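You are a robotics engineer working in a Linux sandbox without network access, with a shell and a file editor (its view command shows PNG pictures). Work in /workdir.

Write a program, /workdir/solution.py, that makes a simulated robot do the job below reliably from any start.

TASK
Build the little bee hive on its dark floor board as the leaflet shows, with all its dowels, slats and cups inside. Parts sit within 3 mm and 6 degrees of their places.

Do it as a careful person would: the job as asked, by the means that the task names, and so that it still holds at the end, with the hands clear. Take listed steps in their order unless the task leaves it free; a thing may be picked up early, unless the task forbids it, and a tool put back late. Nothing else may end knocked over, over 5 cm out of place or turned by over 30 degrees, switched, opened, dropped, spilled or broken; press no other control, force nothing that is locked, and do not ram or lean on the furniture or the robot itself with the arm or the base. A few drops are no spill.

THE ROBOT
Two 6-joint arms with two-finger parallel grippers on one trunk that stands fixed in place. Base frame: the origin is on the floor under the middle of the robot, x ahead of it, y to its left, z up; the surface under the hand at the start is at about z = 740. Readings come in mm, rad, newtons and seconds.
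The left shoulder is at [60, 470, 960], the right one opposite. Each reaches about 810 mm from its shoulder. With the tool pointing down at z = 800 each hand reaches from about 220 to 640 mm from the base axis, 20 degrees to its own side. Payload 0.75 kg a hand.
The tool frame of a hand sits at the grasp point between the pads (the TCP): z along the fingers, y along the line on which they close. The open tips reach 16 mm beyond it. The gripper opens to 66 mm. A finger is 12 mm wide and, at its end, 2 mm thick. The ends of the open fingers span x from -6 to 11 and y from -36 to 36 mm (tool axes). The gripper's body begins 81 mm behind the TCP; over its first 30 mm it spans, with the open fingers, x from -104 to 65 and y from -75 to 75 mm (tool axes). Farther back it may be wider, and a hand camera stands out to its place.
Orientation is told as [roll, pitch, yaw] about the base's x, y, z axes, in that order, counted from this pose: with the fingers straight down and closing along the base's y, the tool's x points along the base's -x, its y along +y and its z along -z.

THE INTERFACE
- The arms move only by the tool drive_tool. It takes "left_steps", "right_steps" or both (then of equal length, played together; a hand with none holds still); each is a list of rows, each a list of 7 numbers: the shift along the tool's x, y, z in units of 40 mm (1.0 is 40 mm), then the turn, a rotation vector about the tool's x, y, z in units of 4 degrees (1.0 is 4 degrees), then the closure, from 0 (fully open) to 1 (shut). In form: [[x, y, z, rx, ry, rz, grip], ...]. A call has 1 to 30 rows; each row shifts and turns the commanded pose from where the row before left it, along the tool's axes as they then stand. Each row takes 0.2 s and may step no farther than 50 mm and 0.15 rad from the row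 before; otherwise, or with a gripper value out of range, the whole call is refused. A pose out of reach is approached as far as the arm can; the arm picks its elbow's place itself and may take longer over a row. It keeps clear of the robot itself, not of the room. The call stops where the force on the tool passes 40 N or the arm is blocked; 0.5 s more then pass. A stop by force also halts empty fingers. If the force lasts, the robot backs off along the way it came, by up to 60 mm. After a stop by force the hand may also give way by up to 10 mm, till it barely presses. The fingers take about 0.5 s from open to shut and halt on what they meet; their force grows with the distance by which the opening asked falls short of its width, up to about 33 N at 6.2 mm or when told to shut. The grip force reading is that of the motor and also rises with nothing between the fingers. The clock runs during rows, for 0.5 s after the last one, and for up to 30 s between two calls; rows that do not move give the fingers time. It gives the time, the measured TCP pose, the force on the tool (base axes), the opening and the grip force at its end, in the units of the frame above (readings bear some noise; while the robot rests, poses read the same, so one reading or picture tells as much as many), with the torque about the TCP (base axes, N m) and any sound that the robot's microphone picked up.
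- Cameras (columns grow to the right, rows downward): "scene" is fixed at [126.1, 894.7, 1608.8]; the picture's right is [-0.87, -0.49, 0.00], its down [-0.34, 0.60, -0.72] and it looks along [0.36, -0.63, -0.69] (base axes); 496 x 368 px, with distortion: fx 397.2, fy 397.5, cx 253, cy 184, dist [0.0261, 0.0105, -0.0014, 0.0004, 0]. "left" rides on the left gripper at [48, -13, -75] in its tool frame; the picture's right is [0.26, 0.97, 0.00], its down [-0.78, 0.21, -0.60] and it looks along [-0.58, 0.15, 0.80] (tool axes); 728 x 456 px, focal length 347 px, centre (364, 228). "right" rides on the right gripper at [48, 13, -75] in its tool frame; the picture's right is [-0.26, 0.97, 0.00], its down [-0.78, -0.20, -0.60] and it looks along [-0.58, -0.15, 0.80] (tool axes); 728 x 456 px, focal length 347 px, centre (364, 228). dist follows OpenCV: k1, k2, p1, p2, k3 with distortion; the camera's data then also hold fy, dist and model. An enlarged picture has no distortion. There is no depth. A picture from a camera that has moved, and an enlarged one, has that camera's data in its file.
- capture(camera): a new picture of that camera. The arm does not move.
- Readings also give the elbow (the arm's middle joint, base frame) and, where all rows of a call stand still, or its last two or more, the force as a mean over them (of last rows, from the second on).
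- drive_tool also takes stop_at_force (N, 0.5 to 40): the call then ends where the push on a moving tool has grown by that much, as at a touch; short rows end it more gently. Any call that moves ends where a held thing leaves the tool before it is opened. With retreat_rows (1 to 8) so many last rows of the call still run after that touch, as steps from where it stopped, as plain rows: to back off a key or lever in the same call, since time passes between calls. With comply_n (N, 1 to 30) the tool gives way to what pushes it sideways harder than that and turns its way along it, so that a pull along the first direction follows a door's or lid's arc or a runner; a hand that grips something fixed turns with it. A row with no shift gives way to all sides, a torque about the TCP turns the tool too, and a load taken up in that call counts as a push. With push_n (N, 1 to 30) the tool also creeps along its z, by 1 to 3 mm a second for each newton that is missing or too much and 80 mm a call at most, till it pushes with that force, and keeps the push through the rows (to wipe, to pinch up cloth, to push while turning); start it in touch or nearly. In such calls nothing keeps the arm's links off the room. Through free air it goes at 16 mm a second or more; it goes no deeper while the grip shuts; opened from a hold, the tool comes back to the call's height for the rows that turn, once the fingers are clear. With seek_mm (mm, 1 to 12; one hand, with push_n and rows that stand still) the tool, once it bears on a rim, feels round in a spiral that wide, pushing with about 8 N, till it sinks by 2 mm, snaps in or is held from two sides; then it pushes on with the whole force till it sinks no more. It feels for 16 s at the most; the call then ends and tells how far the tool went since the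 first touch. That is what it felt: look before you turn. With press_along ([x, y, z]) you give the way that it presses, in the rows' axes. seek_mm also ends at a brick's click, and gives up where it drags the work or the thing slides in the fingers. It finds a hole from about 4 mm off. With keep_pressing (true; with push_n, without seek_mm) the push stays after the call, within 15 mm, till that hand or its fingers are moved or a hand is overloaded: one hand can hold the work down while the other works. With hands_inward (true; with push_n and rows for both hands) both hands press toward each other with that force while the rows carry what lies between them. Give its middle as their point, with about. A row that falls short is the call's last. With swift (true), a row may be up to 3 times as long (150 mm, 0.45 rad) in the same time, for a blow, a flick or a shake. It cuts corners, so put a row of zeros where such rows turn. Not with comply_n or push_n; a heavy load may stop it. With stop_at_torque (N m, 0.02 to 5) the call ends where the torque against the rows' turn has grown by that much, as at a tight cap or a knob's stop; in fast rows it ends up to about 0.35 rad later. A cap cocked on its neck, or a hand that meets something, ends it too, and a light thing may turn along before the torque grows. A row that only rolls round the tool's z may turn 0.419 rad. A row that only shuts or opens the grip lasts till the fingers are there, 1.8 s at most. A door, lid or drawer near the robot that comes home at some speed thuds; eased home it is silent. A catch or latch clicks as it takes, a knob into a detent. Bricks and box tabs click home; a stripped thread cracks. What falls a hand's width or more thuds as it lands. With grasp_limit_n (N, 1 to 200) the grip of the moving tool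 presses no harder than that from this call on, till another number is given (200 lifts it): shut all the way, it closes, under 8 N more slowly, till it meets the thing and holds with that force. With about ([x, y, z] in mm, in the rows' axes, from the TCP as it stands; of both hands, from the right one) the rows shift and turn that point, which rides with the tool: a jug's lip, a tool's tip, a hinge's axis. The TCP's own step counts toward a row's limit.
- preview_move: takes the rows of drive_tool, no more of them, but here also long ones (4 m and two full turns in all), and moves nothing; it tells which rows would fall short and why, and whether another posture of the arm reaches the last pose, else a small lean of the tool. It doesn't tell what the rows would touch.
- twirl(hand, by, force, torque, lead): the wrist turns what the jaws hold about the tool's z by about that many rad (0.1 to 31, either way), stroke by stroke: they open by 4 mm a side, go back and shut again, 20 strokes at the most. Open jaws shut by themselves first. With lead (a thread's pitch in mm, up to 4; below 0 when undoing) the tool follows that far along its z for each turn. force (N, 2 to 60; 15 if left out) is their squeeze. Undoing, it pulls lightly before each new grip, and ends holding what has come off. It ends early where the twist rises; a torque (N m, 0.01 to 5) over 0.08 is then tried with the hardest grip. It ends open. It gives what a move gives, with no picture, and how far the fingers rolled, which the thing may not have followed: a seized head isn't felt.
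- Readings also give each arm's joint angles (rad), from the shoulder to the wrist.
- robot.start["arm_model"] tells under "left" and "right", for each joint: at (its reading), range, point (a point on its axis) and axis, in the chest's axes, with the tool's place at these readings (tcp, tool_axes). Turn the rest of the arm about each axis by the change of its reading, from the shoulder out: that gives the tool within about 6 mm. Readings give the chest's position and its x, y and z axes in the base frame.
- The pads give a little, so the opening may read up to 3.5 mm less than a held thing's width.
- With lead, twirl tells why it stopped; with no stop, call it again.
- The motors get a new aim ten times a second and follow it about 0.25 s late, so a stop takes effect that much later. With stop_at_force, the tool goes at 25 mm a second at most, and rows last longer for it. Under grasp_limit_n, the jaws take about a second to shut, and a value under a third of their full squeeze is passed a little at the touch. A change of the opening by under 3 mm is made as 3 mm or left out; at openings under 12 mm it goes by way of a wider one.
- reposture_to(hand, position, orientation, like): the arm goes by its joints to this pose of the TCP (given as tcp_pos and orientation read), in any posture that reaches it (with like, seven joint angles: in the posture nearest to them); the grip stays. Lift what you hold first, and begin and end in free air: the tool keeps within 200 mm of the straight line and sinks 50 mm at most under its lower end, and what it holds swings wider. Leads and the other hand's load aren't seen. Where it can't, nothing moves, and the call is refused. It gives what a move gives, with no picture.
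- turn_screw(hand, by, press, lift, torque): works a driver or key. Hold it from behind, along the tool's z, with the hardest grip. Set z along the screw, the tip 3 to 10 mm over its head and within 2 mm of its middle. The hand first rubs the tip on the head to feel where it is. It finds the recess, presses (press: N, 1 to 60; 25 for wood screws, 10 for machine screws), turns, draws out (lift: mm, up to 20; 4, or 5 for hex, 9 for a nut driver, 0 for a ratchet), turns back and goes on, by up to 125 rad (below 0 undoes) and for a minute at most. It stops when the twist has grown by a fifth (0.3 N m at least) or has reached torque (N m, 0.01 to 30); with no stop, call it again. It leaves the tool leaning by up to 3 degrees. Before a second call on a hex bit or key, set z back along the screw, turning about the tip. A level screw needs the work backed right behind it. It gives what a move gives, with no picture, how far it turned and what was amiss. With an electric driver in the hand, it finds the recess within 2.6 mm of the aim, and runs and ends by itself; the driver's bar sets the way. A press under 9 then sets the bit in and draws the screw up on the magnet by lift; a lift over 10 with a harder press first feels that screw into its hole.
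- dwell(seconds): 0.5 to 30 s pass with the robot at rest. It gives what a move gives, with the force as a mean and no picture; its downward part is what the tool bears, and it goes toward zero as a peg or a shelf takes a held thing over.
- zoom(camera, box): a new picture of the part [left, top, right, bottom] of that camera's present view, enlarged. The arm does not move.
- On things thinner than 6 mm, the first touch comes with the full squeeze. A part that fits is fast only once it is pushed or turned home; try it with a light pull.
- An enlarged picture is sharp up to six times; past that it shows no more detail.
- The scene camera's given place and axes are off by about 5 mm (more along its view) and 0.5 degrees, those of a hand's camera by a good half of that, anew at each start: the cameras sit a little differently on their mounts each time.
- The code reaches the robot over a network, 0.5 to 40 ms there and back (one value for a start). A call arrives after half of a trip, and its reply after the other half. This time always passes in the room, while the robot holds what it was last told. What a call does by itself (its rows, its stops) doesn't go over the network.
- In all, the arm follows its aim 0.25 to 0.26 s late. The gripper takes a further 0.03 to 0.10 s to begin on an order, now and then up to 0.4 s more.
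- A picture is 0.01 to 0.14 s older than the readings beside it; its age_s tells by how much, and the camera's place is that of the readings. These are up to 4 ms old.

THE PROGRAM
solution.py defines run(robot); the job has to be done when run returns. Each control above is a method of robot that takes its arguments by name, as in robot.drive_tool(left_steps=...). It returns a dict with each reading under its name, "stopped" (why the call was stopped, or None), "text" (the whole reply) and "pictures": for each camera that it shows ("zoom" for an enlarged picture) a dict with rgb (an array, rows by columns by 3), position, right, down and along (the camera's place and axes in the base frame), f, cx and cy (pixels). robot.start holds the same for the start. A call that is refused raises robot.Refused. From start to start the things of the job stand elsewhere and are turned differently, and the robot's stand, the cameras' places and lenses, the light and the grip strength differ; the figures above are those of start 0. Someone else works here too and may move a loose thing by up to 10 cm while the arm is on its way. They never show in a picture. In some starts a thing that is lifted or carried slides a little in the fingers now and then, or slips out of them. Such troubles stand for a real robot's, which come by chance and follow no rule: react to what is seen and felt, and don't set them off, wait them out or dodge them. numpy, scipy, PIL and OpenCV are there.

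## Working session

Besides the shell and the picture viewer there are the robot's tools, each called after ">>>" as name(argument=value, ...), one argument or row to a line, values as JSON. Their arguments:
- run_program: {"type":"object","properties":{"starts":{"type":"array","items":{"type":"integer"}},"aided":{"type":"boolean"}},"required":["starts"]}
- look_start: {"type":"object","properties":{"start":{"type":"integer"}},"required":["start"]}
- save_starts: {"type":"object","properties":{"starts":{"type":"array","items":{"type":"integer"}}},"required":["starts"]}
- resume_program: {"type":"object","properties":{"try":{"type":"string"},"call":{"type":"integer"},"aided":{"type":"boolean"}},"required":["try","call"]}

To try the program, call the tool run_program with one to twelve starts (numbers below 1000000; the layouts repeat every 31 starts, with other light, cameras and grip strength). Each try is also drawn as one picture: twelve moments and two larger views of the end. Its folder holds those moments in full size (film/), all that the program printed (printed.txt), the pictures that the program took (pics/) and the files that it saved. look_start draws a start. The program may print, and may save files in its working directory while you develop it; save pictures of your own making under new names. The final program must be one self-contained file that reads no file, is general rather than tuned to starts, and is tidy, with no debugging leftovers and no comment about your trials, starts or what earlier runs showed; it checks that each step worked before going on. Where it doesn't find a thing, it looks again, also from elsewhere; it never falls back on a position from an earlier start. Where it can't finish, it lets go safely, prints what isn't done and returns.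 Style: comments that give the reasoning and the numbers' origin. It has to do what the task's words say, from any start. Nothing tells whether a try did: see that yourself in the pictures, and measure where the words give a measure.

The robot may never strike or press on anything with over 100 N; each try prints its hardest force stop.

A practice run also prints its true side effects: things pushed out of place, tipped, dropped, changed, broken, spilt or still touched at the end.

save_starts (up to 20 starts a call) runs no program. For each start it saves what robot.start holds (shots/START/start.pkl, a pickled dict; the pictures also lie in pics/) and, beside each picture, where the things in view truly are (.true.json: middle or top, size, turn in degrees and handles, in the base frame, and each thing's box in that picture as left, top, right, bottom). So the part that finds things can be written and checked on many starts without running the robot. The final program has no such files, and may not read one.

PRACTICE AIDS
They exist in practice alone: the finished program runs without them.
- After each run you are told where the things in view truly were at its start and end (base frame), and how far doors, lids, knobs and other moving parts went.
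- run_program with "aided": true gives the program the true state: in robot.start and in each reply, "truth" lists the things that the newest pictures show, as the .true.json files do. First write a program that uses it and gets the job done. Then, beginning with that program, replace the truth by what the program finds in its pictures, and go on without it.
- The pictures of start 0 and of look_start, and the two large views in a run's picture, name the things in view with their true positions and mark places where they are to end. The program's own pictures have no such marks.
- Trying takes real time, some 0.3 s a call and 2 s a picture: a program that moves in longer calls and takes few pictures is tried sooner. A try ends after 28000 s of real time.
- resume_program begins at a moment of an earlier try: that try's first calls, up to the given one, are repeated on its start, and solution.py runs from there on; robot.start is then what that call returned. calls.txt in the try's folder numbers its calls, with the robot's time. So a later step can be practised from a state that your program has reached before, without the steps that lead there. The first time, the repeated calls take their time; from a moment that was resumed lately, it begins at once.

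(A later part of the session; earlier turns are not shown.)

```bash
cd /workdir && cat src/g_bench.py; cat tools/final.py; cat tools/job_dev.py | head -30
```

```text
# ---------------------------------------------------------------------------------------------
# The bench: both arms, and the things found on the table
# ---------------------------------------------------------------------------------------------

# What there is to find, big things first: they set the arms right and hide less than they show.
THINGS = dict(nest=1, brood=1, lid=1, honey=1, floor=1, tray=1, leaflet=1, slat=3, rest=1, plate=1, cup=2,
              bung=1, dowel=6)
# Turns and shifts after which a part looks much the same, and that its marks have to tell apart.
QUARTERS, SLIDES = turn(2, rad([0, 90, 180, 270])), np.array([0, -10, 10, -20, 20])
LOOK_ALIKE = dict(nest=QUARTERS, brood=QUARTERS, honey=QUARTERS, floor=QUARTERS, lid=QUARTERS[:2],
                  tray=QUARTERS[::2], plate=QUARTERS[::2], slat=shift(x=SLIDES), rest=shift(y=SLIDES))
REST_H = 12.0


class Bench:
    def __init__(self, robot):
        self.robot, self.belief, self.parts, self.area = robot, Belief(), [], None
        self.decoys = []        # places where something looked like a small part, but only from afar
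        self.arms = {hand: Arm(robot, self.belief, hand) for hand in SIDE}
        self.rng = np.random.default_rng(1)

    def all(self, kind):
        return [part for part in self.parts if part.kind == kind]

    def relief(self, without=(), hands=()):
        return Relief(pieces_of(part for part in self.parts if part not in without)
                      + [apply(arm.tool.T, piece) for arm in hands for piece in BODY + fingers(arm.gap)])

    def outside(self, points):
        """How far points lie outside the area that is known to be table."""
        return (points[:, :2] @ self.area[:, :2].T + self.area[:, 2]).max(1)

    def lay(self, part, T):
        """Takes a part to rest at T, to within about 2 mm at its ends; less in height if it rests flat
        on the table."""
        flat = any((np.abs((T - shift(z=TABLE) @ stance)[2, 2:]) < [0.07, 2]).all() for stance in part.shape.stances)
        yaw, up = 160 / np.ptp(part.shape.points, axis=0).max(), 0.15 if flat else 0.8
        self.belief.put(part, None, T, spread(0, 0))
        self.belief.loosen(part, spread([2, 2, 1.5 * up], [yaw * up, yaw * up, yaw]), part.centre)

    def expected(self, part, view, extra=0):
        """How many points of the part's edges the view should show; a mark counts so much extra."""
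        back = inv(view.T)
        edges = Edges(view, part, {p: back @ p.T for p in [part, *self.parts]}, 6)
        return len(edges.uv) + extra * edges.marks.sum()

    def evidence(self, part, views):
        """Fits the part in the four views that show most of it.  Gives the share of its edges that was
        found, and the number of points found less those missed: of its marks, and of all."""
        counts = np.array([self.expected(part, view, 10 * (part.kind == "slat")) for view in views])
        found, expected, marks = 0.0, 0, 0.0
        for k in np.argsort(-counts)[:4]:
            if counts[k] >= max(10, 0.15 * counts.max()):
                fit = Fit(views[k], [part], self.parts, 6000)
                (share, n), (mark_share, mark_n) = fit.quality(), fit.quality(marks=True)
                found, expected, marks = found + share * n, expected + n, marks + (2 * mark_share - 1) * mark_n
                if share > (0.7 if part.shape.big else 0.55):
                    fit.accept()
        return found / max(expected, 15), marks, 2 * found - expected

    def confirm(self, kind, poses, views, sigma, former, fallen, sure):
        """Takes up a part near the one of these poses that the edges bear out best, if they do.  In doubt
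        it stands, and is turned as it was before.  To be sure of it takes many points, not just a good share."""
        before, best, small = self.belief.save(), None, fallen and SHAPES[kind].topples
        least = 0.6 if not small and (fallen or former is not None) else 0.5
        for T in poses:
            self.belief.restore(before)
            part = Part(self.belief, kind, None, T, spread(0, 0))
            self.belief.loosen(part, sigma, part.centre)
            share, merit, balance = self.evidence(part, views)
            if small:
                merit += balance - 8 * part.toppled
            elif former is not None:
                merit += 20 * part.T[:3, 0] @ former[:3, 0]
            note("confirm", kind, T[:3, 3].round(), part.T[:3, 3].round(), "lean %.0f yaw %.0f" % tuple(np.degrees([lean_of(part.T), yaw_of(part.T)])), round(share, 2), round(merit))
            if share > least and (balance > 35 or not sure) and (best is None or merit > best[0]):
                best = merit, part, self.belief.save()
        self.belief.restore(best[2] if best else before)
        if best:
            self.parts.append(best[1])
            return best[1]

    def hunt(self, kind, views, wanted, level=None, former=None, fallen=False, sure=False):
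        """Looks in these views for so many more parts of a kind; gives those that it found.  One that
        has fallen may have toppled, lie on other things, or lean on those up to 30 mm high.  It is sought
        first near its former pose, and to be sure, only there."""
        relief, shape, found = self.relief(), SHAPES[kind], []

        def way(T):
            return 0 if former is None else norm(((T - former) @ [*shape.middle, 1])[..., :2], axis=-1)

        def allowed(T):
            reach = np.minimum(*(norm(T[:, :2, 3] - shoulder(hand)[:2, 3], axis=1) for hand in SIDE))
            free = np.abs(relief.headroom(T, shape.cloud, 0) + 14) < 18 if fallen else (
                relief.height(T[:, :3, 3], 5) < T[:, 2, 3] + 2)
            if self.area is not None:
                free &= self.outside(T[:, :3, 3]) < 120
            middle = apply(T, [shape.middle])[:, 0]
            for decoy in [] if sure else self.decoys:
                free &= norm(middle - decoy, axis=1) > 25
            return (reach < 900) & (T[:, 0, 3] > 150) & (sure * way(T) < 40) & free

        level = level or TABLE + REST_H * (kind == "slat" and not fallen)
        stances = shift(z=level) @ np.array(shape.stances if fallen else [np.eye(4)])
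        palettes = [Palette(view, self.parts, self.rng) for view in views]
        aligned, least = views[0].arm.aligned, 0.25
        if kind == "rest":      # it has the table's colour, but lies under the three slats
            slats = np.array([slat.T for slat in self.all("slat")])
            guesses = [(1, upright(*slats[:, :2, 3].mean(0), TABLE, yaw_of(slats[0])))] if len(slats) == 3 else []
        elif aligned:
            guesses = candidates(shape, stances, palettes, allowed, 2 * wanted + 2 + 2 * fallen, self.rng)
            guesses.sort(key=lambda guess: way(guess[1]) / 250 - guess[0])
            least += 0.04 * len(views)
            # Colours aren't judged in front of a known part, so there the edges alone have to tell.
            if sure and all(score <= least for score, _ in guesses):
                guesses = [(1, former)] * int(abs(apply(former, shape.cloud)[:, 2].min() - level) < 4)
        else:                   # as yet the views don't agree with one another: each makes its own guess
            guesses = [guess for p in palettes for guess in candidates(shape, stances, [p], allowed, 1, self.rng)]
            guesses = sorted(guesses, key=lambda guess: -guess[0])[:4]
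        off = 2 + np.ptp(shape.cloud[:, :2], axis=0).mean() / 20 + 15 * (not aligned)
        for score, T in guesses:
            if len(found) < wanted and (kind == "rest" or score > least and allowed(T[None])[0]):
                note("score", round(score, 1))
                poses = T @ LOOK_ALIKE.get(kind, QUARTERS[:1])
                sigma = spread([off, off, 0.1], [0.1, 0.1, 2 if kind == "rest" else 6])
                uneven = fallen and relief.height(apply(T, shape.cloud), int(off)).max() > TABLE
                if len(stances) > 1:        # colours tell where a small part is, but not how it lies
                    spots = upright(*apply(T, shape.middle)[:2], 0, rad(np.arange(0, 360, 30)))
                    poses = [spot @ stance for stance in stances
                             for spot in (spots[:1] if shape.barrels and abs(stance[2, 2]) > 0.9 else spots)]
                    sigma = spread([5, 5, 3], 10) if uneven else spread([5, 5, 0.2], [0.3, 0.3, 10])
                elif uneven:
                    poses, sigma = relief.settle(T, shape) @ inv(T) @ poses, spread([off, off, 3], [2.5, 2.5, 6])
                if part := self.confirm(kind, poses, views, sigma, former, fallen, sure):
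                    found.append(part)
                    relief = self.relief()
        return found

    def align(self, views):
        """Sets the arms right by the big parts, clearest views first.  True fits find 80 to 95 % of
        the edges; one that takes the inside of a wall for its outside finds about half."""
        big = [part for part in self.parts if part.shape.big]
        counts = np.array([[self.expected(part, view) for part in big] + [0] for view in views])
        for k in np.argsort(-counts.max(1)):
            parts = [part for part, count in zip(big, counts[k]) if count > 70]
            while parts:
                fit = Fit(views[k], parts, self.parts, 6000)
                good = [part for part in parts if fit.quality(part)[0] > 0.72]
                if good == parts:
                    fit.accept()
                    break
                parts = good

    def missing(self):
        return {kind: count - len(self.all(kind)) for kind, count in THINGS.items() if count > len(self.all(kind))}

    def take_stock(self, views):
        """Finds what is missing, and gives that.  First each arm is set right by a big part on its own side."""
        known = len(self.parts)
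        for hand, arm in self.arms.items():
            own = [view for view in views if view.arm is arm]
            for kind in ("nest", "brood", "honey", "lid")[::-SIDE[hand]]:
                if own and not arm.aligned and not self.all(kind):
                    self.hunt(kind, own, 1)
                    self.align(own)
        for kind, count in self.missing().items():
            self.hunt(kind, views, count)
            if self.area is not None and kind in self.missing():        # the work has begun
                self.hunt(kind, views, self.missing()[kind], fallen=True)
            if kind == "floor":
                self.align(views)
        for arm in self.arms.values():
            arm.suppose(arm.q)
        for part in self.parts[known:]:
            self.belief.loosen(part, spread([0.7, 0.7, 0], [0, 0, 0.3]), part.centre)
        return self.parts[known:]

    def find_area(self, views):
        """The table is known to be there between the things on it and up to its front edge, which is
        the nearest line along which all views show a strong change of colour."""
        corners = np.vstack(pieces_of(self.parts))[:, :2]
        front, ys = corners[:, 0].min(), np.percentile(corners[:, 1], (2, 98))
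        lines = grid(front - 200, front + 10, -250, 450, TABLE, TABLE, 5).reshape(141, -1, 3)
        change, seen = 0, 1
        for view in views:
            uv, depth = view.project(apply(inv(view.T), lines))
            shown, colours = view.free(uv) & (depth > 50), view.colours(uv)
            step, level = contrast(colours[:, :-4], colours[:, 4:])
            shown = shown[:, :-4] & shown[:, 4:]
            change, seen = change + (np.minimum(step / level, 0.4) * shown).sum(0), seen + shown.sum(0)
        edge = min(lines[0, 1:-3, 0][change / seen > 0.7 * max(change / seen)].max(), front)
        note("edge", edge, front)
        self.area = ConvexHull(np.vstack([corners, [(edge, y) for y in ys]])).equations
"""writes the self-contained program, without the development notes"""
import glob,re,sys,ast
src=''.join(open(f).read().rstrip('\n')+'\n\n' for f in sorted(glob.glob('/workdir/src/[a-z]_*.py')))
lines=[l for l in src.split('\n') if not re.match(r'\s*(\w+_)?note\(',l) and not l.endswith('# dev')]
src='\n'.join(lines).rstrip('\n')+'\n'
src=re.sub(r'\n{2,}(# -{20,}\n# [^-])',r'\n\n\n\1',src)
ast.parse(src)
for k,l in enumerate(src.split('\n')):
    if len(l)>120: print('long',k+1,len(l),l.strip()[:60])
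    if re.search(r'(?<![.\w])(?<!def )(\w+_)?note\(|deg6',l): print('note',k+1,l)
open(sys.argv[1] if len(sys.argv)>1 else '/workdir/final.py','w').write(src); print(src.count('\n'),'lines')
import sys; sys.path.insert(0,'/workdir/tools')
from dev import *
import traceback
def run(robot):
    try:
        hv.run(setup(robot))
    except Exception:
        note(traceback.format_exc())
```

```bash
cd /workdir && ls runs | tr '\n' ' ' | tail -c 1500; echo; ls runs/042_start320 runs/043_start320 | head -40; ls tools; cat /tmp/low.py | head -40; cat src/b_belief.py | sed -n 1,90p; grep -n "class Part" -A32 src/*.py
```

```text
11 015_start15 015_start6 015_start8 016_start1 016_start10 016_start11 016_start15 016_start6 016_start8 017_start1 017_start8 018_start1 018_start10 018_start11 018_start15 018_start6 018_start8 019_start0 020_start12 020_start13 020_start14 020_start16 020_start17 020_start2 020_start3 020_start31 020_start4 020_start5 020_start7 020_start9 021_start4 022_start4 023_start4 024_start14 025_start3 026_start3 027_start32 027_start37 027_start40 027_start49 028_start39 029_start35 029_start41 029_start42 029_start45 029_start46 029_start50 029_start62 029_start65 029_start69 029_start75 029_start78 029_start79 030_start65 031_start45 032_start35 033_start33 033_start34 033_start35 033_start36 033_start38 033_start41 033_start43 033_start44 033_start45 033_start46 033_start65 033_start78 034_start65 035_start65 036_start127 036_start20 036_start21 036_start22 036_start23 036_start24 036_start25 036_start26 036_start27 036_start28 036_start29 036_start30 037_start0 037_start3 037_start7 037_start9 038_start0 038_start3 038_start7 038_start9 039_start0 039_start3 039_start7 039_start9 040_start127 040_start200 040_start201 040_start202 040_start203 040_start204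 040_start205 040_start206 040_start207 040_start208 040_start209 040_start25 041_start207 042_start310 042_start311 042_start312 042_start313 042_start314 042_start315 042_start316 042_start317 042_start318 042_start319 042_start320 042_start321 043_start312 043_start314 043_start316 043_start320 044_start320 045_start320 
runs/042_start320:
calls.txt
film
film.png
pics
printed.txt
solution.py

runs/043_start320:
calls.txt
ck
film
film.png
log.txt
moves.pkl
pics
printed.txt
replies.pkl
see
solution.py
__pycache__
armfit.py
att.py
build.py
cam.py
cup_dev.py
dbg.py
dev.py
drop_dev.py
dry.py
ed.py
final.py
fit.py
fpics.py
hive.py
job_dev.py
kin.py
lagdata.py
lg.sh
meas.py
mont.py
nl.sh
notes.py
nstat.py
pics.py
plan_test.py
plot.py
plot2.py
pshapes.py
replay.py
score.py
selfhit.py
shapefit.py
sq_dev.py
sqlog.py
stock_test.py
sum.sh
survey_test.py
sv.py
tourfit.py
tr.py
truth_dev.py
x_dev.py
import glob,re
n=0
for f in sorted(glob.glob('/workdir/runs/0[34]*/log.txt')):
    run=f.split('/')[-2]
    if int(run[:3]) not in (33,36,38,40,41,43): continue
    for l in open(f):
        if 'see inspect' in l:
            n+=1
            bad=[m for m in re.findall(r'([a-z]{2})(\d+)/(\d+)',l) if int(m[1])<45 and int(m[2])>20]
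            if bad: print(run,l.split()[0],bad)
print(n)

# ---------------------------------------------------------------------------------------------
# What is known: a tree of frames whose errors share one covariance (a Kalman filter)
# ---------------------------------------------------------------------------------------------

class Belief:
    def __init__(self):
        self.frames, self.P = [], np.zeros((0, 0))

    def add(self, frame, sigma):
        n = len(self.P)
        self.frames.append(frame)
        self.P = np.pad(self.P, (0, 6))
        self.P[n:, n:] = np.diag(sigma ** 2)
        return slice(n, n + 6)

    def save(self):
        return self.P.copy(), [(frame, frame.parent, frame.local) for frame in self.frames]

    def restore(self, saved):
        self.P, self.frames = saved[0].copy(), [entry[0] for entry in saved[1]]
        for frame, parent, local in saved[1]:
            frame.parent, frame.local = parent, local

    def correct(self, step, gained):
        for frame in self.frames:
            frame.local = frame.stepped(step)
        self.P = self.P - gained
        self.P = (self.P + self.P.T) / 2

    def jacobian(self, frame, reference, about):
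        """How the errors move the frame against the reference, as a twist in the frame about."""
        J = frame.jacobian() - (reference.jacobian() if reference else 0)
        return adjoint(inv(about)) @ J

    def loosen(self, frame, sigma, about=None):
        """Allows that the frame has moved by so much (in the frame about, else its own)."""
        L = np.diag(sigma) if about is None else adjoint(inv(frame.T) @ about) * sigma
        self.P[frame.index, frame.index] += L @ L.T

    def fade(self, frame, keep, sigma):
        """Keeps only a share of what is known of a frame that is sigma off its parent."""
        frame.local = twist(keep * untwist(frame.local))
        self.P[frame.index] *= keep
        self.P[:, frame.index] *= keep
        self.loosen(frame, sigma * np.sqrt(1 - keep ** 2))

    def attach(self, frame, parent):
        """From now on the frame rides with this parent (None: the room)."""
        T = frame.T
        J = self.jacobian(frame, parent, T)
        self.P[frame.index] = J @ self.P
        self.P[:, frame.index] = self.P @ J.T
        frame.parent, frame.local = parent, inv(parent.T) @ T if parent else T

    def put(self, frame, parent, local, sigma):
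        """Forgets where the frame was and takes it to be at local on the parent."""
        self.fade(frame, 0, sigma)
        frame.parent, frame.local = parent, local


class Frame:
    """A pose on its parent; its error is a twist in its own axes."""

    def __init__(self, belief, parent, local, sigma):
        self.belief, self.parent, self.local = belief, parent, local
        self.index = belief.add(self, sigma)

    @property
    def T(self):
        return self.pose()

    def stepped(self, step):
        return self.local if step is None else self.local @ twist(step[self.index])

    def on_parent(self, step):
        return self.stepped(step)

    def pose(self, step=None):
        """The pose, if the errors of all frames were as in step."""
        return self.parent.pose(step) @ self.on_parent(step) if self.parent else self.on_parent(step)

    def own_jacobian(self):
        return adjoint(self.T)

    def jacobian(self):
        J = self.parent.jacobian() if self.parent else np.zeros((6, len(self.belief.P)))
        J[:, self.index] = self.own_jacobian()
        return J

src/c_shapes.py:228:class Part(Frame):
src/c_shapes.py-229-    def __init__(self, belief, kind, parent, local, sigma):
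src/c_shapes.py-230-        super().__init__(belief, parent, local, sigma)
src/c_shapes.py-231-        self.kind, self.shape = kind, SHAPES.get(kind)
src/c_shapes.py-232-        self.built = kind == "floor"    # belongs to the hive
src/c_shapes.py-233-        self.lost = False               # isn't where it is believed to be
src/c_shapes.py-234-
src/c_shapes.py-235-    @property
src/c_shapes.py-236-    def toppled(self):
src/c_shapes.py-237-        return self.shape.topples and lean_of(self.T) > 0.4
src/c_shapes.py-238-
src/c_shapes.py-239-    @property
src/c_shapes.py-240-    def centre(self):
src/c_shapes.py-241-        """A frame in its middle, with the base's axes."""
src/c_shapes.py-242-        return pose(p=apply(self.T, self.shape.middle))
src/c_shapes.py-243-
src/c_shapes.py-244-
src/c_shapes.py-245-def pieces_of(parts):
src/c_shapes.py-246-    return [apply(T, piece) for part in parts for T in [part.T] for piece in part.shape.pieces]
src/c_shapes.py-247-
src/c_shapes.py-248-
src/c_shapes.py-249-class Relief:
src/c_shapes.py-250-    """How high things stand, as a map with a pixel to the mm.  The hand always comes from above,
src/c_shapes.py-251-    so where it clears this map it also clears all on its way down."""
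src/c_shapes.py-252-
src/c_shapes.py-253-    CORNER, SIZE = np.array([0, -900]), np.array([1150, 1950])
src/c_shapes.py-254-    STAND = grid(0, 186, -900, 1050, TABLE, 843, 2000)      # the robot's own, as preview_move tells of it
src/c_shapes.py-255-
src/c_shapes.py-256-    def __init__(self, pieces):
src/c_shapes.py-257-        self.pieces, self.maps = sorted([self.STAND, *pieces], key=lambda piece: piece[:, 2].max()), {}
src/c_shapes.py-258-
src/c_shapes.py-259-    def height(self, points, margin=0):
src/c_shapes.py-260-        """The highest top within margin mm of each point."""
```

```bash
cd /workdir && cat src/f_arm.py; cat tools/dev.py | head -120
```

```text
# ---------------------------------------------------------------------------------------------
# The arms.  Link lengths and joint ranges are those of robot.start["arm_model"].
# ---------------------------------------------------------------------------------------------

UPPER_ARM, FOREARM, HAND = np.array([59.55, 0, 300]), 300.0, 199.7
DOWN = np.diag([-1.0, 1.0, -1.0])       # the tool's axes with the fingers straight down
# Only one posture is used: elbow up and short of stretched (0.2), wrist bent down.
LOWEST = np.array([-2.2, -1.2, 0.36, -2.6, 0.25, -2.9])
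HIGHEST = np.array([2.2, 1.215, 2.6, 2.6, 2.1, 2.9])
STOPS = np.array([[-3.05, -1.81, 0.2, -3.05, -1.83, -3.05], [3.05, 1.218, 3.1, 3.05, 2.19, 3.05]])


def shoulder(hand):
    return shift(60, -470 * SIDE[hand], 960)


def chain(hand, q):
    """The tool's pose on the shoulder, and each joint's axis and a point on it."""
    s, q = SIDE[hand], np.transpose(q)
    upper = rot(2, s * q[0]) @ rot(1, q[1])
    fore = upper @ rot(1, q[2])
    bent = fore @ rot(2, s * q[3]) @ rot(1, q[4])
    elbow = upper @ UPPER_ARM
    wrist = elbow + FOREARM * fore[..., 2]
    axes = [s * UP + 0 * elbow, upper[..., 1], fore[..., 1], s * fore[..., 2], bent[..., 1], s * bent[..., 2]]
    points = [0 * elbow, 0 * elbow, elbow, wrist, wrist, wrist]
    return pose(bent @ rot(2, s * q[5]), wrist + HAND * bent[..., 2]), np.array(axes), np.array(points)


def joint_jacobian(hand, q):
    """The tool's shift and turn, in base axes, for a turn of each joint."""
    T, axes, points = chain(hand, q)
    return np.c_[np.cross(axes, T[:3, 3] - points), axes].T


def solve(hand, T):
    """The joint angles for tool poses on the shoulder; out of reach, the elbow is stretched."""
    s, upper, kink = SIDE[hand], norm(UPPER_ARM), np.arctan2(UPPER_ARM[0], UPPER_ARM[2])
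    w = T[..., :3, 3] - HAND * T[..., :3, 2]
    waist = np.arctan2(w[..., 1], w[..., 0])
    bend = np.arccos(np.clip(((w * w).sum(-1) - upper ** 2 - FOREARM ** 2) / (2 * upper * FOREARM), -1, 0.997))
    lift = np.arctan2(norm(w[..., :2], axis=-1), w[..., 2]) - kink - np.arctan2(
        FOREARM * np.sin(bend), upper + FOREARM * np.cos(bend))
    M = np.swapaxes(rot(2, waist) @ rot(1, lift + bend + kink), -1, -2) @ T[..., :3, :3]
    return np.stack([s * waist, lift, bend + kink, s * np.arctan2(M[..., 1, 2], M[..., 0, 2]),
                     np.arccos(np.clip(M[..., 2, 2], -1, 1)), s * np.arctan2(M[..., 2, 1], -M[..., 2, 0])], -1)


def slack(q):
    """How far, in rad, the joints are from the nearest end of the range in use.  That range leaves out
    the corner with the arm both nearly stretched and nearly level, where it falls short of its aims."""
    return np.minimum(np.minimum(q - LOWEST, HIGHEST - q).min(-1), 0.9 + 0.5 * q[..., 2] - q[..., 1])


def pointing(heading, tilt):
    """The tool's axes with the fingers tilted from straight down toward the heading."""
    return rot(2, heading) @ rot(1, -np.asarray(tilt)) @ DOWN


class Links(Frame):
    """The arm from the shoulder to the tool.  Its local is the joints' offsets from their readings."""

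    def __init__(self, belief, base, hand):
        # Seen against the parts, the wrist's readings are off by some degrees, the others by under one.
        super().__init__(belief, base, np.zeros(6), rad([0.8, 0.5, 0.6, 3, 3.5, 3.5]))
        self.hand, self.q = hand, None

    def stepped(self, step):
        return self.local if step is None else self.local + step[self.index]

    def on_parent(self, step):
        return chain(self.hand, self.q + self.stepped(step))[0]

    def own_jacobian(self):
        _, axes, points = chain(self.hand, self.q + self.local)
        return adjoint(self.parent.T) @ np.c_[np.cross(points, axes), axes].T


# The gripper in its tool frame, measured in pictures of it; a finger's y counts from its face.
TIP_X, TIP_Z = 2.9, 16.0                # the middle of a fingertip's edge, which is 9.5 mm long
FINGER = [np.array([(-1.9, 0.2, 16), (7.6, 0.2, 16), (7.6, 2.9, 16), (-1.9, 2.9, 16), (18.5, 4, -36),
                    (18.5, 24, -36), (-20.5, 5, -36), (-20.5, 24, -36)]),
          np.array([(x, y, z) for x, z in ((18, -36), (26, -42), (29.5, -50), (27, -58), (20, -75),
                                           (-20, -36), (-28, -54), (-24, -75)) for y in (4.5, 26)])]
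BODY = [np.array(list(itertools.product(*sides)), float) for sides in (
    ((-32, 32), (-76, 76), (-108, -70)),        # the rail
    ((25, 68), (-28, 28), (-92, -66)),          # the camera
    ((-106, -25), (-28, 28), (-145, -95)),      # the housing opposite it
    ((-34, 34), (-34, 34), (-240, -100)))]      # the wrist
FULL_GAP = 66.0


def fingers(gap):
    return [(piece + [0, gap / 2, 0]) * [1, k, 1] for k in (-1, 1) for piece in FINGER]


def finger_edges(gap):
    s = Shape()
    for k in (-1, 1):
        y = gap / 2 + 0.2
        s.line((-1.9, k * y, 16), (7.6, k * y, 16))
        s.line((-1.9, k * y, 16), (-19.7, k * (y + 4.9), -34))
        s.line((7.6, k * (y + 2.9), 16), (13.9, k * (y + 15.2), -14))
    return s


class Lag:
    """By how much an arm's joints fall behind their aims, learnt as it moves (a Kalman filter).

    The unknowns, six of each: how far the commanded pose is from the one kept count of (a twist
    about the shoulder), the joints' softness (rad for each N m), their friction (rad), and a rest
    that holds only near one posture.  The first values were fitted to readings of this kind of arm.
    """

    REST = rad([0.08, 0.1, 0.1, 0.05, 0.05, 0.05])
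    SCATTER = spread(0.8, 0.11)         # every row that moves is aimed amiss by about this much
    DRIFT = spread(0.08, 0.008)         # and this much of it stays

    def __init__(self, hand):
        self.hand = hand
        self.x = rad([*[0] * 6, 0.16, 0.16, 0.15, 1, 0.8, 1, 0.27, 0.25, 0.33, 0.12, 0.07, 0.24, *[0] * 6])
        self.P = np.diag(rad([*[0] * 6, 0, 0.015, 0.025, 0.12, 0.15, 0, 0.07, 0.05, 0.08, 0.04, 0.04, 0.06,
                              *np.degrees(self.REST)]) ** 2)

    def forget_rest(self, keep):
        self.x[18:] *= keep
        self.P[18:] *= keep
        self.P[:, 18:] *= keep
        self.P[18:, 18:] += np.diag(self.REST ** 2 * (1 - keep ** 2))

    def stray(self, aim, sigma):
        """Allows that the commanded pose has strayed from aim by about sigma."""
        L = adjoint(pose(p=aim[:3, 3])) * sigma
        self.P[:6, :6] += L @ L.T

    def terms(self, q, way, load, at):
        """The lag for each unknown.  way is 1, -1 or 0 (at rest) for each joint; the load is a force
        in base axes that acts at a place in the tool frame."""
        T, axes, points = chain(self.hand, q)
        forces = [(1, 0.8 * GRAVITY, 0.68 * points[2]), (2, 0.73 * GRAVITY, 0.38 * points[2] + 0.62 * points[3]),
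                  (5, 0.77 * GRAVITY, apply(T, (-8, 0, -135))), (5, load, apply(T, at))]
        torque = sum((np.cross(point - points, force) * axes).sum(1) * (np.arange(6) <= last) / 1000
                     for last, force, point in forces)
        friction = 1 + np.abs(torque) * [0, 0.26, 0.09, 0.5, 0.7, 0]        # it grows with the load
        offset = np.linalg.solve(joint_jacobian(self.hand, q), adjoint(pose(p=-T[:3, 3])))
        return np.c_[offset, np.diag(torque), np.diag(-way * friction), np.eye(6)]

    def learn(self, aim, q, terms, miss, doubt):
        """Takes in by how much the joints missed q, and gives the commanded pose as it then seems.
        A miss far out of the usual, as when the hand has met something, counts only if it repeats."""
        J = joint_jacobian(self.hand, q)
        scatter = np.linalg.solve(J, np.diag(self.SCATTER))
        S = terms @ self.P @ terms.T + scatter @ scatter.T + np.diag(doubt ** 2)
        surprise = max(1, miss @ np.linalg.solve(S, miss) / 20)
        gain = self.P @ terms.T @ inv(S) / surprise ** 2
        self.x, self.P = self.x + gain @ miss, self.P - gain @ terms @ self.P
        if surprise > 2:
            self.stray(aim, 0.3 * np.abs(J @ miss))
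        aim, self.x[:6] = twist(self.x[:6]) @ aim, 0
        return aim


class Arm:
    """Moves one arm, in terms of where its tool truly is.

    The motors are aimed past the wanted angles by what the joints will lag: the sag under the
    arm's weight, and the friction against the way each joint turns.
    """

    WANDER = spread(0.45, 0.13)         # what the offsets of base and joints leave unexplained

    def __init__(self, robot, belief, hand):
        self.robot, self.belief, self.hand, s = robot, belief, hand, SIDE[hand]
        self.base = Frame(belief, None, shoulder(hand), spread([12, 4, 1.5], [0.3, 0.3, 0]))
        self.links = Links(belief, self.base, hand)
        self.tool = Frame(belief, self.links, np.eye(4), self.WANDER)
        mount = pose(rot(2, rad(90 + 14.85 * s)) @ rot(0, rad(-36.65)), (48.3, 12.6 * s, -74.9))
        self.camera = Frame(belief, self.tool, mount, spread([2, 2, 5], 0.3))
        self.tips = Part(belief, "fingers", self.tool, np.eye(4), spread(0, 0))
        self.held, self.how, self.grip, self.lag, self.open_view = None, None, 0.0, Lag(hand), None
        self.note(robot.start)
        self.restart(spread(1.5, 0.15))

    def restart(self, sigma):
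        """Starts counting the commanded pose anew: the arm hangs under it by its sag."""
        self.wanted, self.way = self.q, np.zeros(6, int)
        self.aim = chain(self.hand, self.q - self.terms(self.q) @ self.lag.x)[0]
        self.lag.stray(self.aim, sigma)

    @property
    def aligned(self):
        """Whether pictures have told how far the wrist's readings are off."""
        return self.belief.P[self.links.index, self.links.index].diagonal().max() < rad(1) ** 2

    def note(self, reply):
        """Takes in the readings.  The joint angles come in coarse steps, so the pose refines them."""
        h = self.hand
        q = np.delete(reply[h + "_joint angles"], 2)
        read = pose(Rotation.from_euler("xyz", reply[h + "_orientation"]).as_matrix() @ DOWN, reply[h + "_tcp_pos"])
        noise = spread(0.1, 0.05)
        J = joint_jacobian(h, q) / noise[:, None]
        miss = between(shoulder(h) @ chain(h, q)[0], read) / noise
        self.q = q + np.linalg.solve(J.T @ J + np.eye(6) / 0.001 ** 2, J.T @ miss)
        self.gap, self.force = reply[h + "_finger_gap"], np.array(reply[h + "_wrist_force"])
        self.suppose(self.q)

    def suppose(self, q):
        """Sets the frames to these readings.  What wanders is forgotten over about half a rad."""
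        if self.links.q is not None:
            self.belief.fade(self.tool, np.exp(-2 * norm(q - self.links.q)), self.WANDER)
        self.links.q = q

    def joints_for(self, T):
        """The readings at which the tool truly is at T."""
        return solve(self.hand, inv(self.base.T) @ T @ inv(self.tool.local)) - self.links.local

    def tool_at(self, q):
        return self.base.T @ chain(self.hand, q + self.links.local)[0] @ self.tool.local

    def terms(self, q, push=0):
        if self.held:
            return self.lag.terms(q, self.way, self.how.kg * GRAVITY - push, apply(self.held.local, (0, 0, 20)))
        return self.lag.terms(q, self.way, np.zeros(3) - push, (TIP_X, 0, TIP_Z))

    def drive(self, aims, stride):
        """Sends the motors through these joint angles, one to a row (0.2 s) of stride mm at most."""
        rows = []
        for q in np.clip(aims, *STOPS):
            step = between(self.aim, chain(self.hand, q)[0])
            pieces = int(max(norm(step[:3]) / stride, norm(step[3:]) / 0.145)) + 1      # a row may turn 0.15 rad
            for _ in range(pieces):
                before, self.aim = self.aim, moved(self.aim, step / pieces)
                rows.append([*map(float, untwist(inv(before) @ self.aim) / spread(40, 4)), self.grip])
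        self.lag.stray(self.aim, Lag.DRIFT * np.sqrt(len(rows)))
        for k in range(0, len(rows), 30):
            self.send(rows[k:k + 30])

    def send(self, rows):
        try:
            reply = self.robot.drive_tool(**{self.hand + "_steps": rows})
        except self.robot.Refused as refusal:
            self.restart(spread(1.5, 0.15))
            raise Trouble("a move of the %s arm was refused: %s" % (self.hand, refusal))
        self.note(reply)
        if reply["stopped"] or "out of reach" in reply["text"]:       # either one changes the commanded pose
            self.restart(spread(6, 0.7))
            raise Trouble("the %s arm was stopped: %s" % (self.hand, reply["stopped"] or "out of reach"))

    def follow(self, path, push=0, onward=False, stride=48):
        """Moves through these readings, one to a row, while the hand presses with the force push.
        With onward it carries on from where the last move was to end, not from where it did, and so
        leaves joints alone that needn't turn."""
        self.lag.forget_rest(np.exp(-2 * norm(path[-1] - self.wanted)))
        last, aims = self.wanted if onward else self.q, []
        for q in path:
            turning = np.abs(q - last) > rad(0.1)
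            self.way = np.where(turning, np.sign(q - last), self.way).astype(int)
            last = np.where(turning, q, last)
            aims.append(q - self.terms(q, push) @ self.lag.x)
        self.wanted = path[-1]
        self.drive(aims, stride)
        move_note(self, path, aims, push, onward)

    def fly(self, path, onward=False, stride=48):
        """Moves through free air, and learns from where it ends.  A joint that hardly turned may have
        stuck anywhere within its friction, and one that ended fast hasn't settled."""
        steps = np.diff([self.q, *path], axis=0)
        self.follow(path, 0, onward, stride)
        idle = steps[-3:].sum(0) * self.way < rad(0.7)
        doubt = rad(0.06) + idle * rad([0.2, 0.5, 0.4, 0.15, 0.1, 0.25]) + 0.04 * np.abs(steps[-1])
        self.aim = self.lag.learn(self.aim, self.wanted, self.terms(self.wanted), self.q - self.wanted, doubt)

    def rows_between(self, a, b, pace):
        """Readings on a straight line from a to b, about pace mm of the hand's way apart, eased."""
        step = joint_jacobian(self.hand, (a + b) / 2) @ (b - a)
        count = int(max(norm(step[:3]), 300 * norm(step[3:]), 200 * np.abs(b - a).max()) / pace) + 1
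        s = np.linspace(0, 1, count + 1 + (count > 2))[1:]
        return a + (0.5 * s + 0.25 - 0.25 * np.cos(np.pi * s))[:, None] * (b - a)

    def line(self, start, end, pace):
        """Readings that take the tool on a straight line between two poses, about pace mm apart."""
        step = between(start, end)
        count = int(max(norm(step[:3]), 150 * norm(step[3:])) / pace) + 1
        path = self.joints_for(np.array([moved(start, step * k / count) for k in range(1, count + 1)]))
        if slack(path).min() < -0.17 or np.abs(path[0] - self.q).max() > 1:
            note("reach", self.q, path)
            raise Trouble("the %s arm can't reach there" % self.hand)
        return path

    def go(self, T, pace=15):
        """Goes straight to T.  The aims get no big jump, which would set a stretched arm swinging."""
        self.fly(self.line(self.tool.T, T, pace), stride=1.3 * pace)

    def approach(self, T):
        """Comes to T from a little above, to about a mm.  Small steps
        stick, so every joint turns by a degree or more, the way it will turn on going farther down;
        the others' ways are picked so that the hand comes in as steeply as it can."""
        q = self.joints_for(T)
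        down = q - self.joints_for(shift(z=12) @ T)
        ways = np.array(list(itertools.product((-1, 1), repeat=6)))
        ways = ways[((ways * down > 0) | (np.abs(down) < rad(0.3))).all(1)]
        steps = ways * np.maximum(np.abs(down), rad([0.8, 0.8, 0.8, 1.3, 1.3, 1.3]))
        motion = steps @ joint_jacobian(self.hand, q)[:3].T
        step = steps[np.argmin(norm(motion[:, :2], axis=1) + 0.5 * motion[:, 2] - 0.3 * ways @ self.way)]
        self.fly(q - np.array([1, 1, 0.6, 0.25, 0])[:, None] * step)

    def polar(self, inward, radius, z, tilt):
        """A tool pose by its angle from straight ahead (degrees, toward the other arm) and its tilt."""
        heading = rad(inward) * SIDE[self.hand]
        return pose(pointing(heading, rad(tilt)), apply(shoulder(self.hand) @ turn(2, heading), (radius, 0, z - 960)))

    def ask_gap(self, gap):
        self.grip = float(np.clip(1 - gap / FULL_GAP, 0, 1))

    def set_grip(self, gap):
        self.ask_gap(gap)
        self.send([[0] * 6 + [self.grip]])

    def picture(self, masked=True):
        """A view from the hand's camera.  It is up to 0.14 s old, so the arm first comes to rest."""
        time.sleep(0.3)
        view = View(self.robot.capture(camera=self.hand)["pictures"][self.hand], self)
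        for piece in fingers(self.gap) if masked else ():
            view.paint_robot(apply(inv(self.camera.local), piece), view.f / 110)
        if masked and self.gap > FULL_GAP - 2:
            self.open_view = view       # tells what the open fingers hide
        return view

    def find_mount(self):
        """The camera sits some mm off its told place; its own view of the fingers tells how."""
        for gap in (FULL_GAP, 30, 12, FULL_GAP):
            self.set_grip(gap)
            self.tips.shape = finger_edges(self.gap)
            fit = Fit(self.picture(masked=False), [self.tips])
            if fit.quality()[0] > 0.6:
                fit.accept()

import sys,os,time,json,pickle
os.environ.setdefault('OMP_NUM_THREADS','1'); sys.path.insert(0,'/workdir/tools')
import numpy as np, cv2
from hive import *
import hive as hv
from mont import mont
np.set_printoptions(precision=2,suppress=True,linewidth=190)
KIND={'nest box':'nest','brood box':'brood','honey box':'honey','hive lid':'lid','hive dowel':'dowel','entrance plate':'plate','bamboo slat':'slat','feeder cup':'cup','vent bung':'bung','hive floor':'floor','slat rest':'rest','dowel block':'tray'}
def tpose(t):
    k=KIND.get(t['name']); c=t['centre']
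    P=upright(c[0],c[1],t['foot_top_z'][0],rad(t['yaw']+90))
    return k,P@shift({'nest':5,'plate':7.5,'floor':7.5}.get(k,0))
def truth(s):
    T={}
    for c in ['scene','left','right']:
        for t in json.load(open(f'/workdir/shots/{s%31}/pics/000_{c}.true.json'))['things']: T[(t['name'],tuple(t['centre']))]=t
    return [x for x in map(tpose,T.values()) if x[0]]
def deg6(x): return np.r_[x[:3],np.degrees(x[3:])]
def draw(fit,scale=1,im=None):
    view=fit.view
    if im is None:
        im=view.rgb[:,:,::-1].copy(); im[view.robot>0]=im[view.robot>0]*.7+np.array([50,0,0])
        if scale!=1: im=cv2.resize(im,None,fx=scale,fy=scale,interpolation=cv2.INTER_CUBIC)
    for e in fit.edges:
        for (u,v),h in zip(e.uv,e.hits()):
            cv2.circle(im,(int(((u+.5)*scale-.5)*16),int(((v+.5)*scale-.5)*16)),14,(0,255,0) if h>.4 else (255,0,255),-1,cv2.LINE_AA,4)
    return im
class Rec:
    """records all replies"""
    def __init__(s,robot): s.r=robot; s.start=robot.start; s.Refused=robot.Refused; s.log=[]
    def __getattr__(s,n):
        def f(**k):
            r=getattr(s.r,n)(**k); s.log.append((n,k,r)); return r
        return f
class Play:
    def __init__(s,start,log): s.start=start; s.log=list(log); s.Refused=RuntimeError
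    def __getattr__(s,n):
        def f(**k):
            m,_,r=s.log.pop(0); assert m==n,(m,n); return r
        return f
def startno(): return int(os.getcwd().split('start')[-1].split('_')[0])
np.set_printoptions(precision=1,suppress=True,linewidth=190,floatmode='fixed')
class Count:
    """counts calls; logs stops, sounds and the truth"""
    def __init__(s,robot): s.r=robot; s.start=robot.start; s.Refused=robot.Refused; s.known={}; s.limit=1e9
    def __getattr__(s,n):
        if n.startswith('__'): raise AttributeError(n)
        def f(**k):
            if hv.CALLS[0]>s.limit: raise RuntimeError('too many calls')
            r=getattr(s.r,n)(**k); hv.CALLS[0]+=1; hv.CALLS[1]=r.get('clock',hv.CALLS[1])
            extra=[l for l in r['text'].split('\n') if l.strip() and l.split(':')[0] not in s.start and not l.startswith(('left_','right_','chest','clock'))]
            if n not in('capture','zoom') and (r['stopped'] or 'out of reach' in r['text'] or any('sound' in l or 'hear' in l or 'thud' in l or 'click' in l for l in extra) or n!='drive_tool' or 'push_n' in k): note('   REPLY',r['stopped'],' | '.join(extra)[:400])
            pickle.dump((hv.CALLS[0],n,k,{a:({c:{x:y for x,y in p.items() if x!='rgb'} for c,p in b.items()} if a=='pictures' else b) for a,b in r.items() if a not in('text','truth')}),open('replies.pkl','ab'))
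            if n=='capture' and r.get('truth'): pickle.dump((hv.CALLS[0],r['truth']),open('truth.pkl','ab'))
            return r
        return f
def setup(robot):
    hv.LOG=open('log.txt','w'); os.makedirs('see',exist_ok=True); os.makedirs('ck',exist_ok=True); hv.PICS='see'; hv.SAVE[0]=checkpoint; return Count(robot)
def bind(w,R):
    w.robot=R
    for a in w.arms.values(): a.robot=R
class Slim(pickle.Pickler):
    def persistent_id(s,o):
        if isinstance(o,Shape):
            for k,v in SHAPES.items():
                if v is o: return k
class Fat(pickle.Unpickler):
    def persistent_load(s,k): return SHAPES[k]
def checkpoint(w,tag='',extra=None):
    R=w.robot; bind(w,None)
    if tag is None: smooth=extra.smooth; extra.smooth=None
    with open('ck/%s%04d.pkl'%('v' if tag is None else '',hv.CALLS[0]),'wb') as f: Slim(f).dump((w,hv.CALLS,extra))
    bind(w,R)
    if tag is None: extra.smooth=smooth
    else: note('CHECKPOINT',tag,'t=%.0f cpu=%.0f'%(hv.CALLS[1],time.process_time()))
def resume(R,path):
    w,c,extra=Fat(open(path,'rb')).load(); hv.CALLS[:]=c; bind(w,R)
    if isinstance(extra,View): extra.smooth=cv2.GaussianBlur(extra.rgb.astype(np.float32),(0,0),0.8)
    return w,extra
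def unpickle(path):
    out=[]
    with open(path,'rb') as f:
        while True:
            try: out.append(pickle.load(f))
            except EOFError: return out
```

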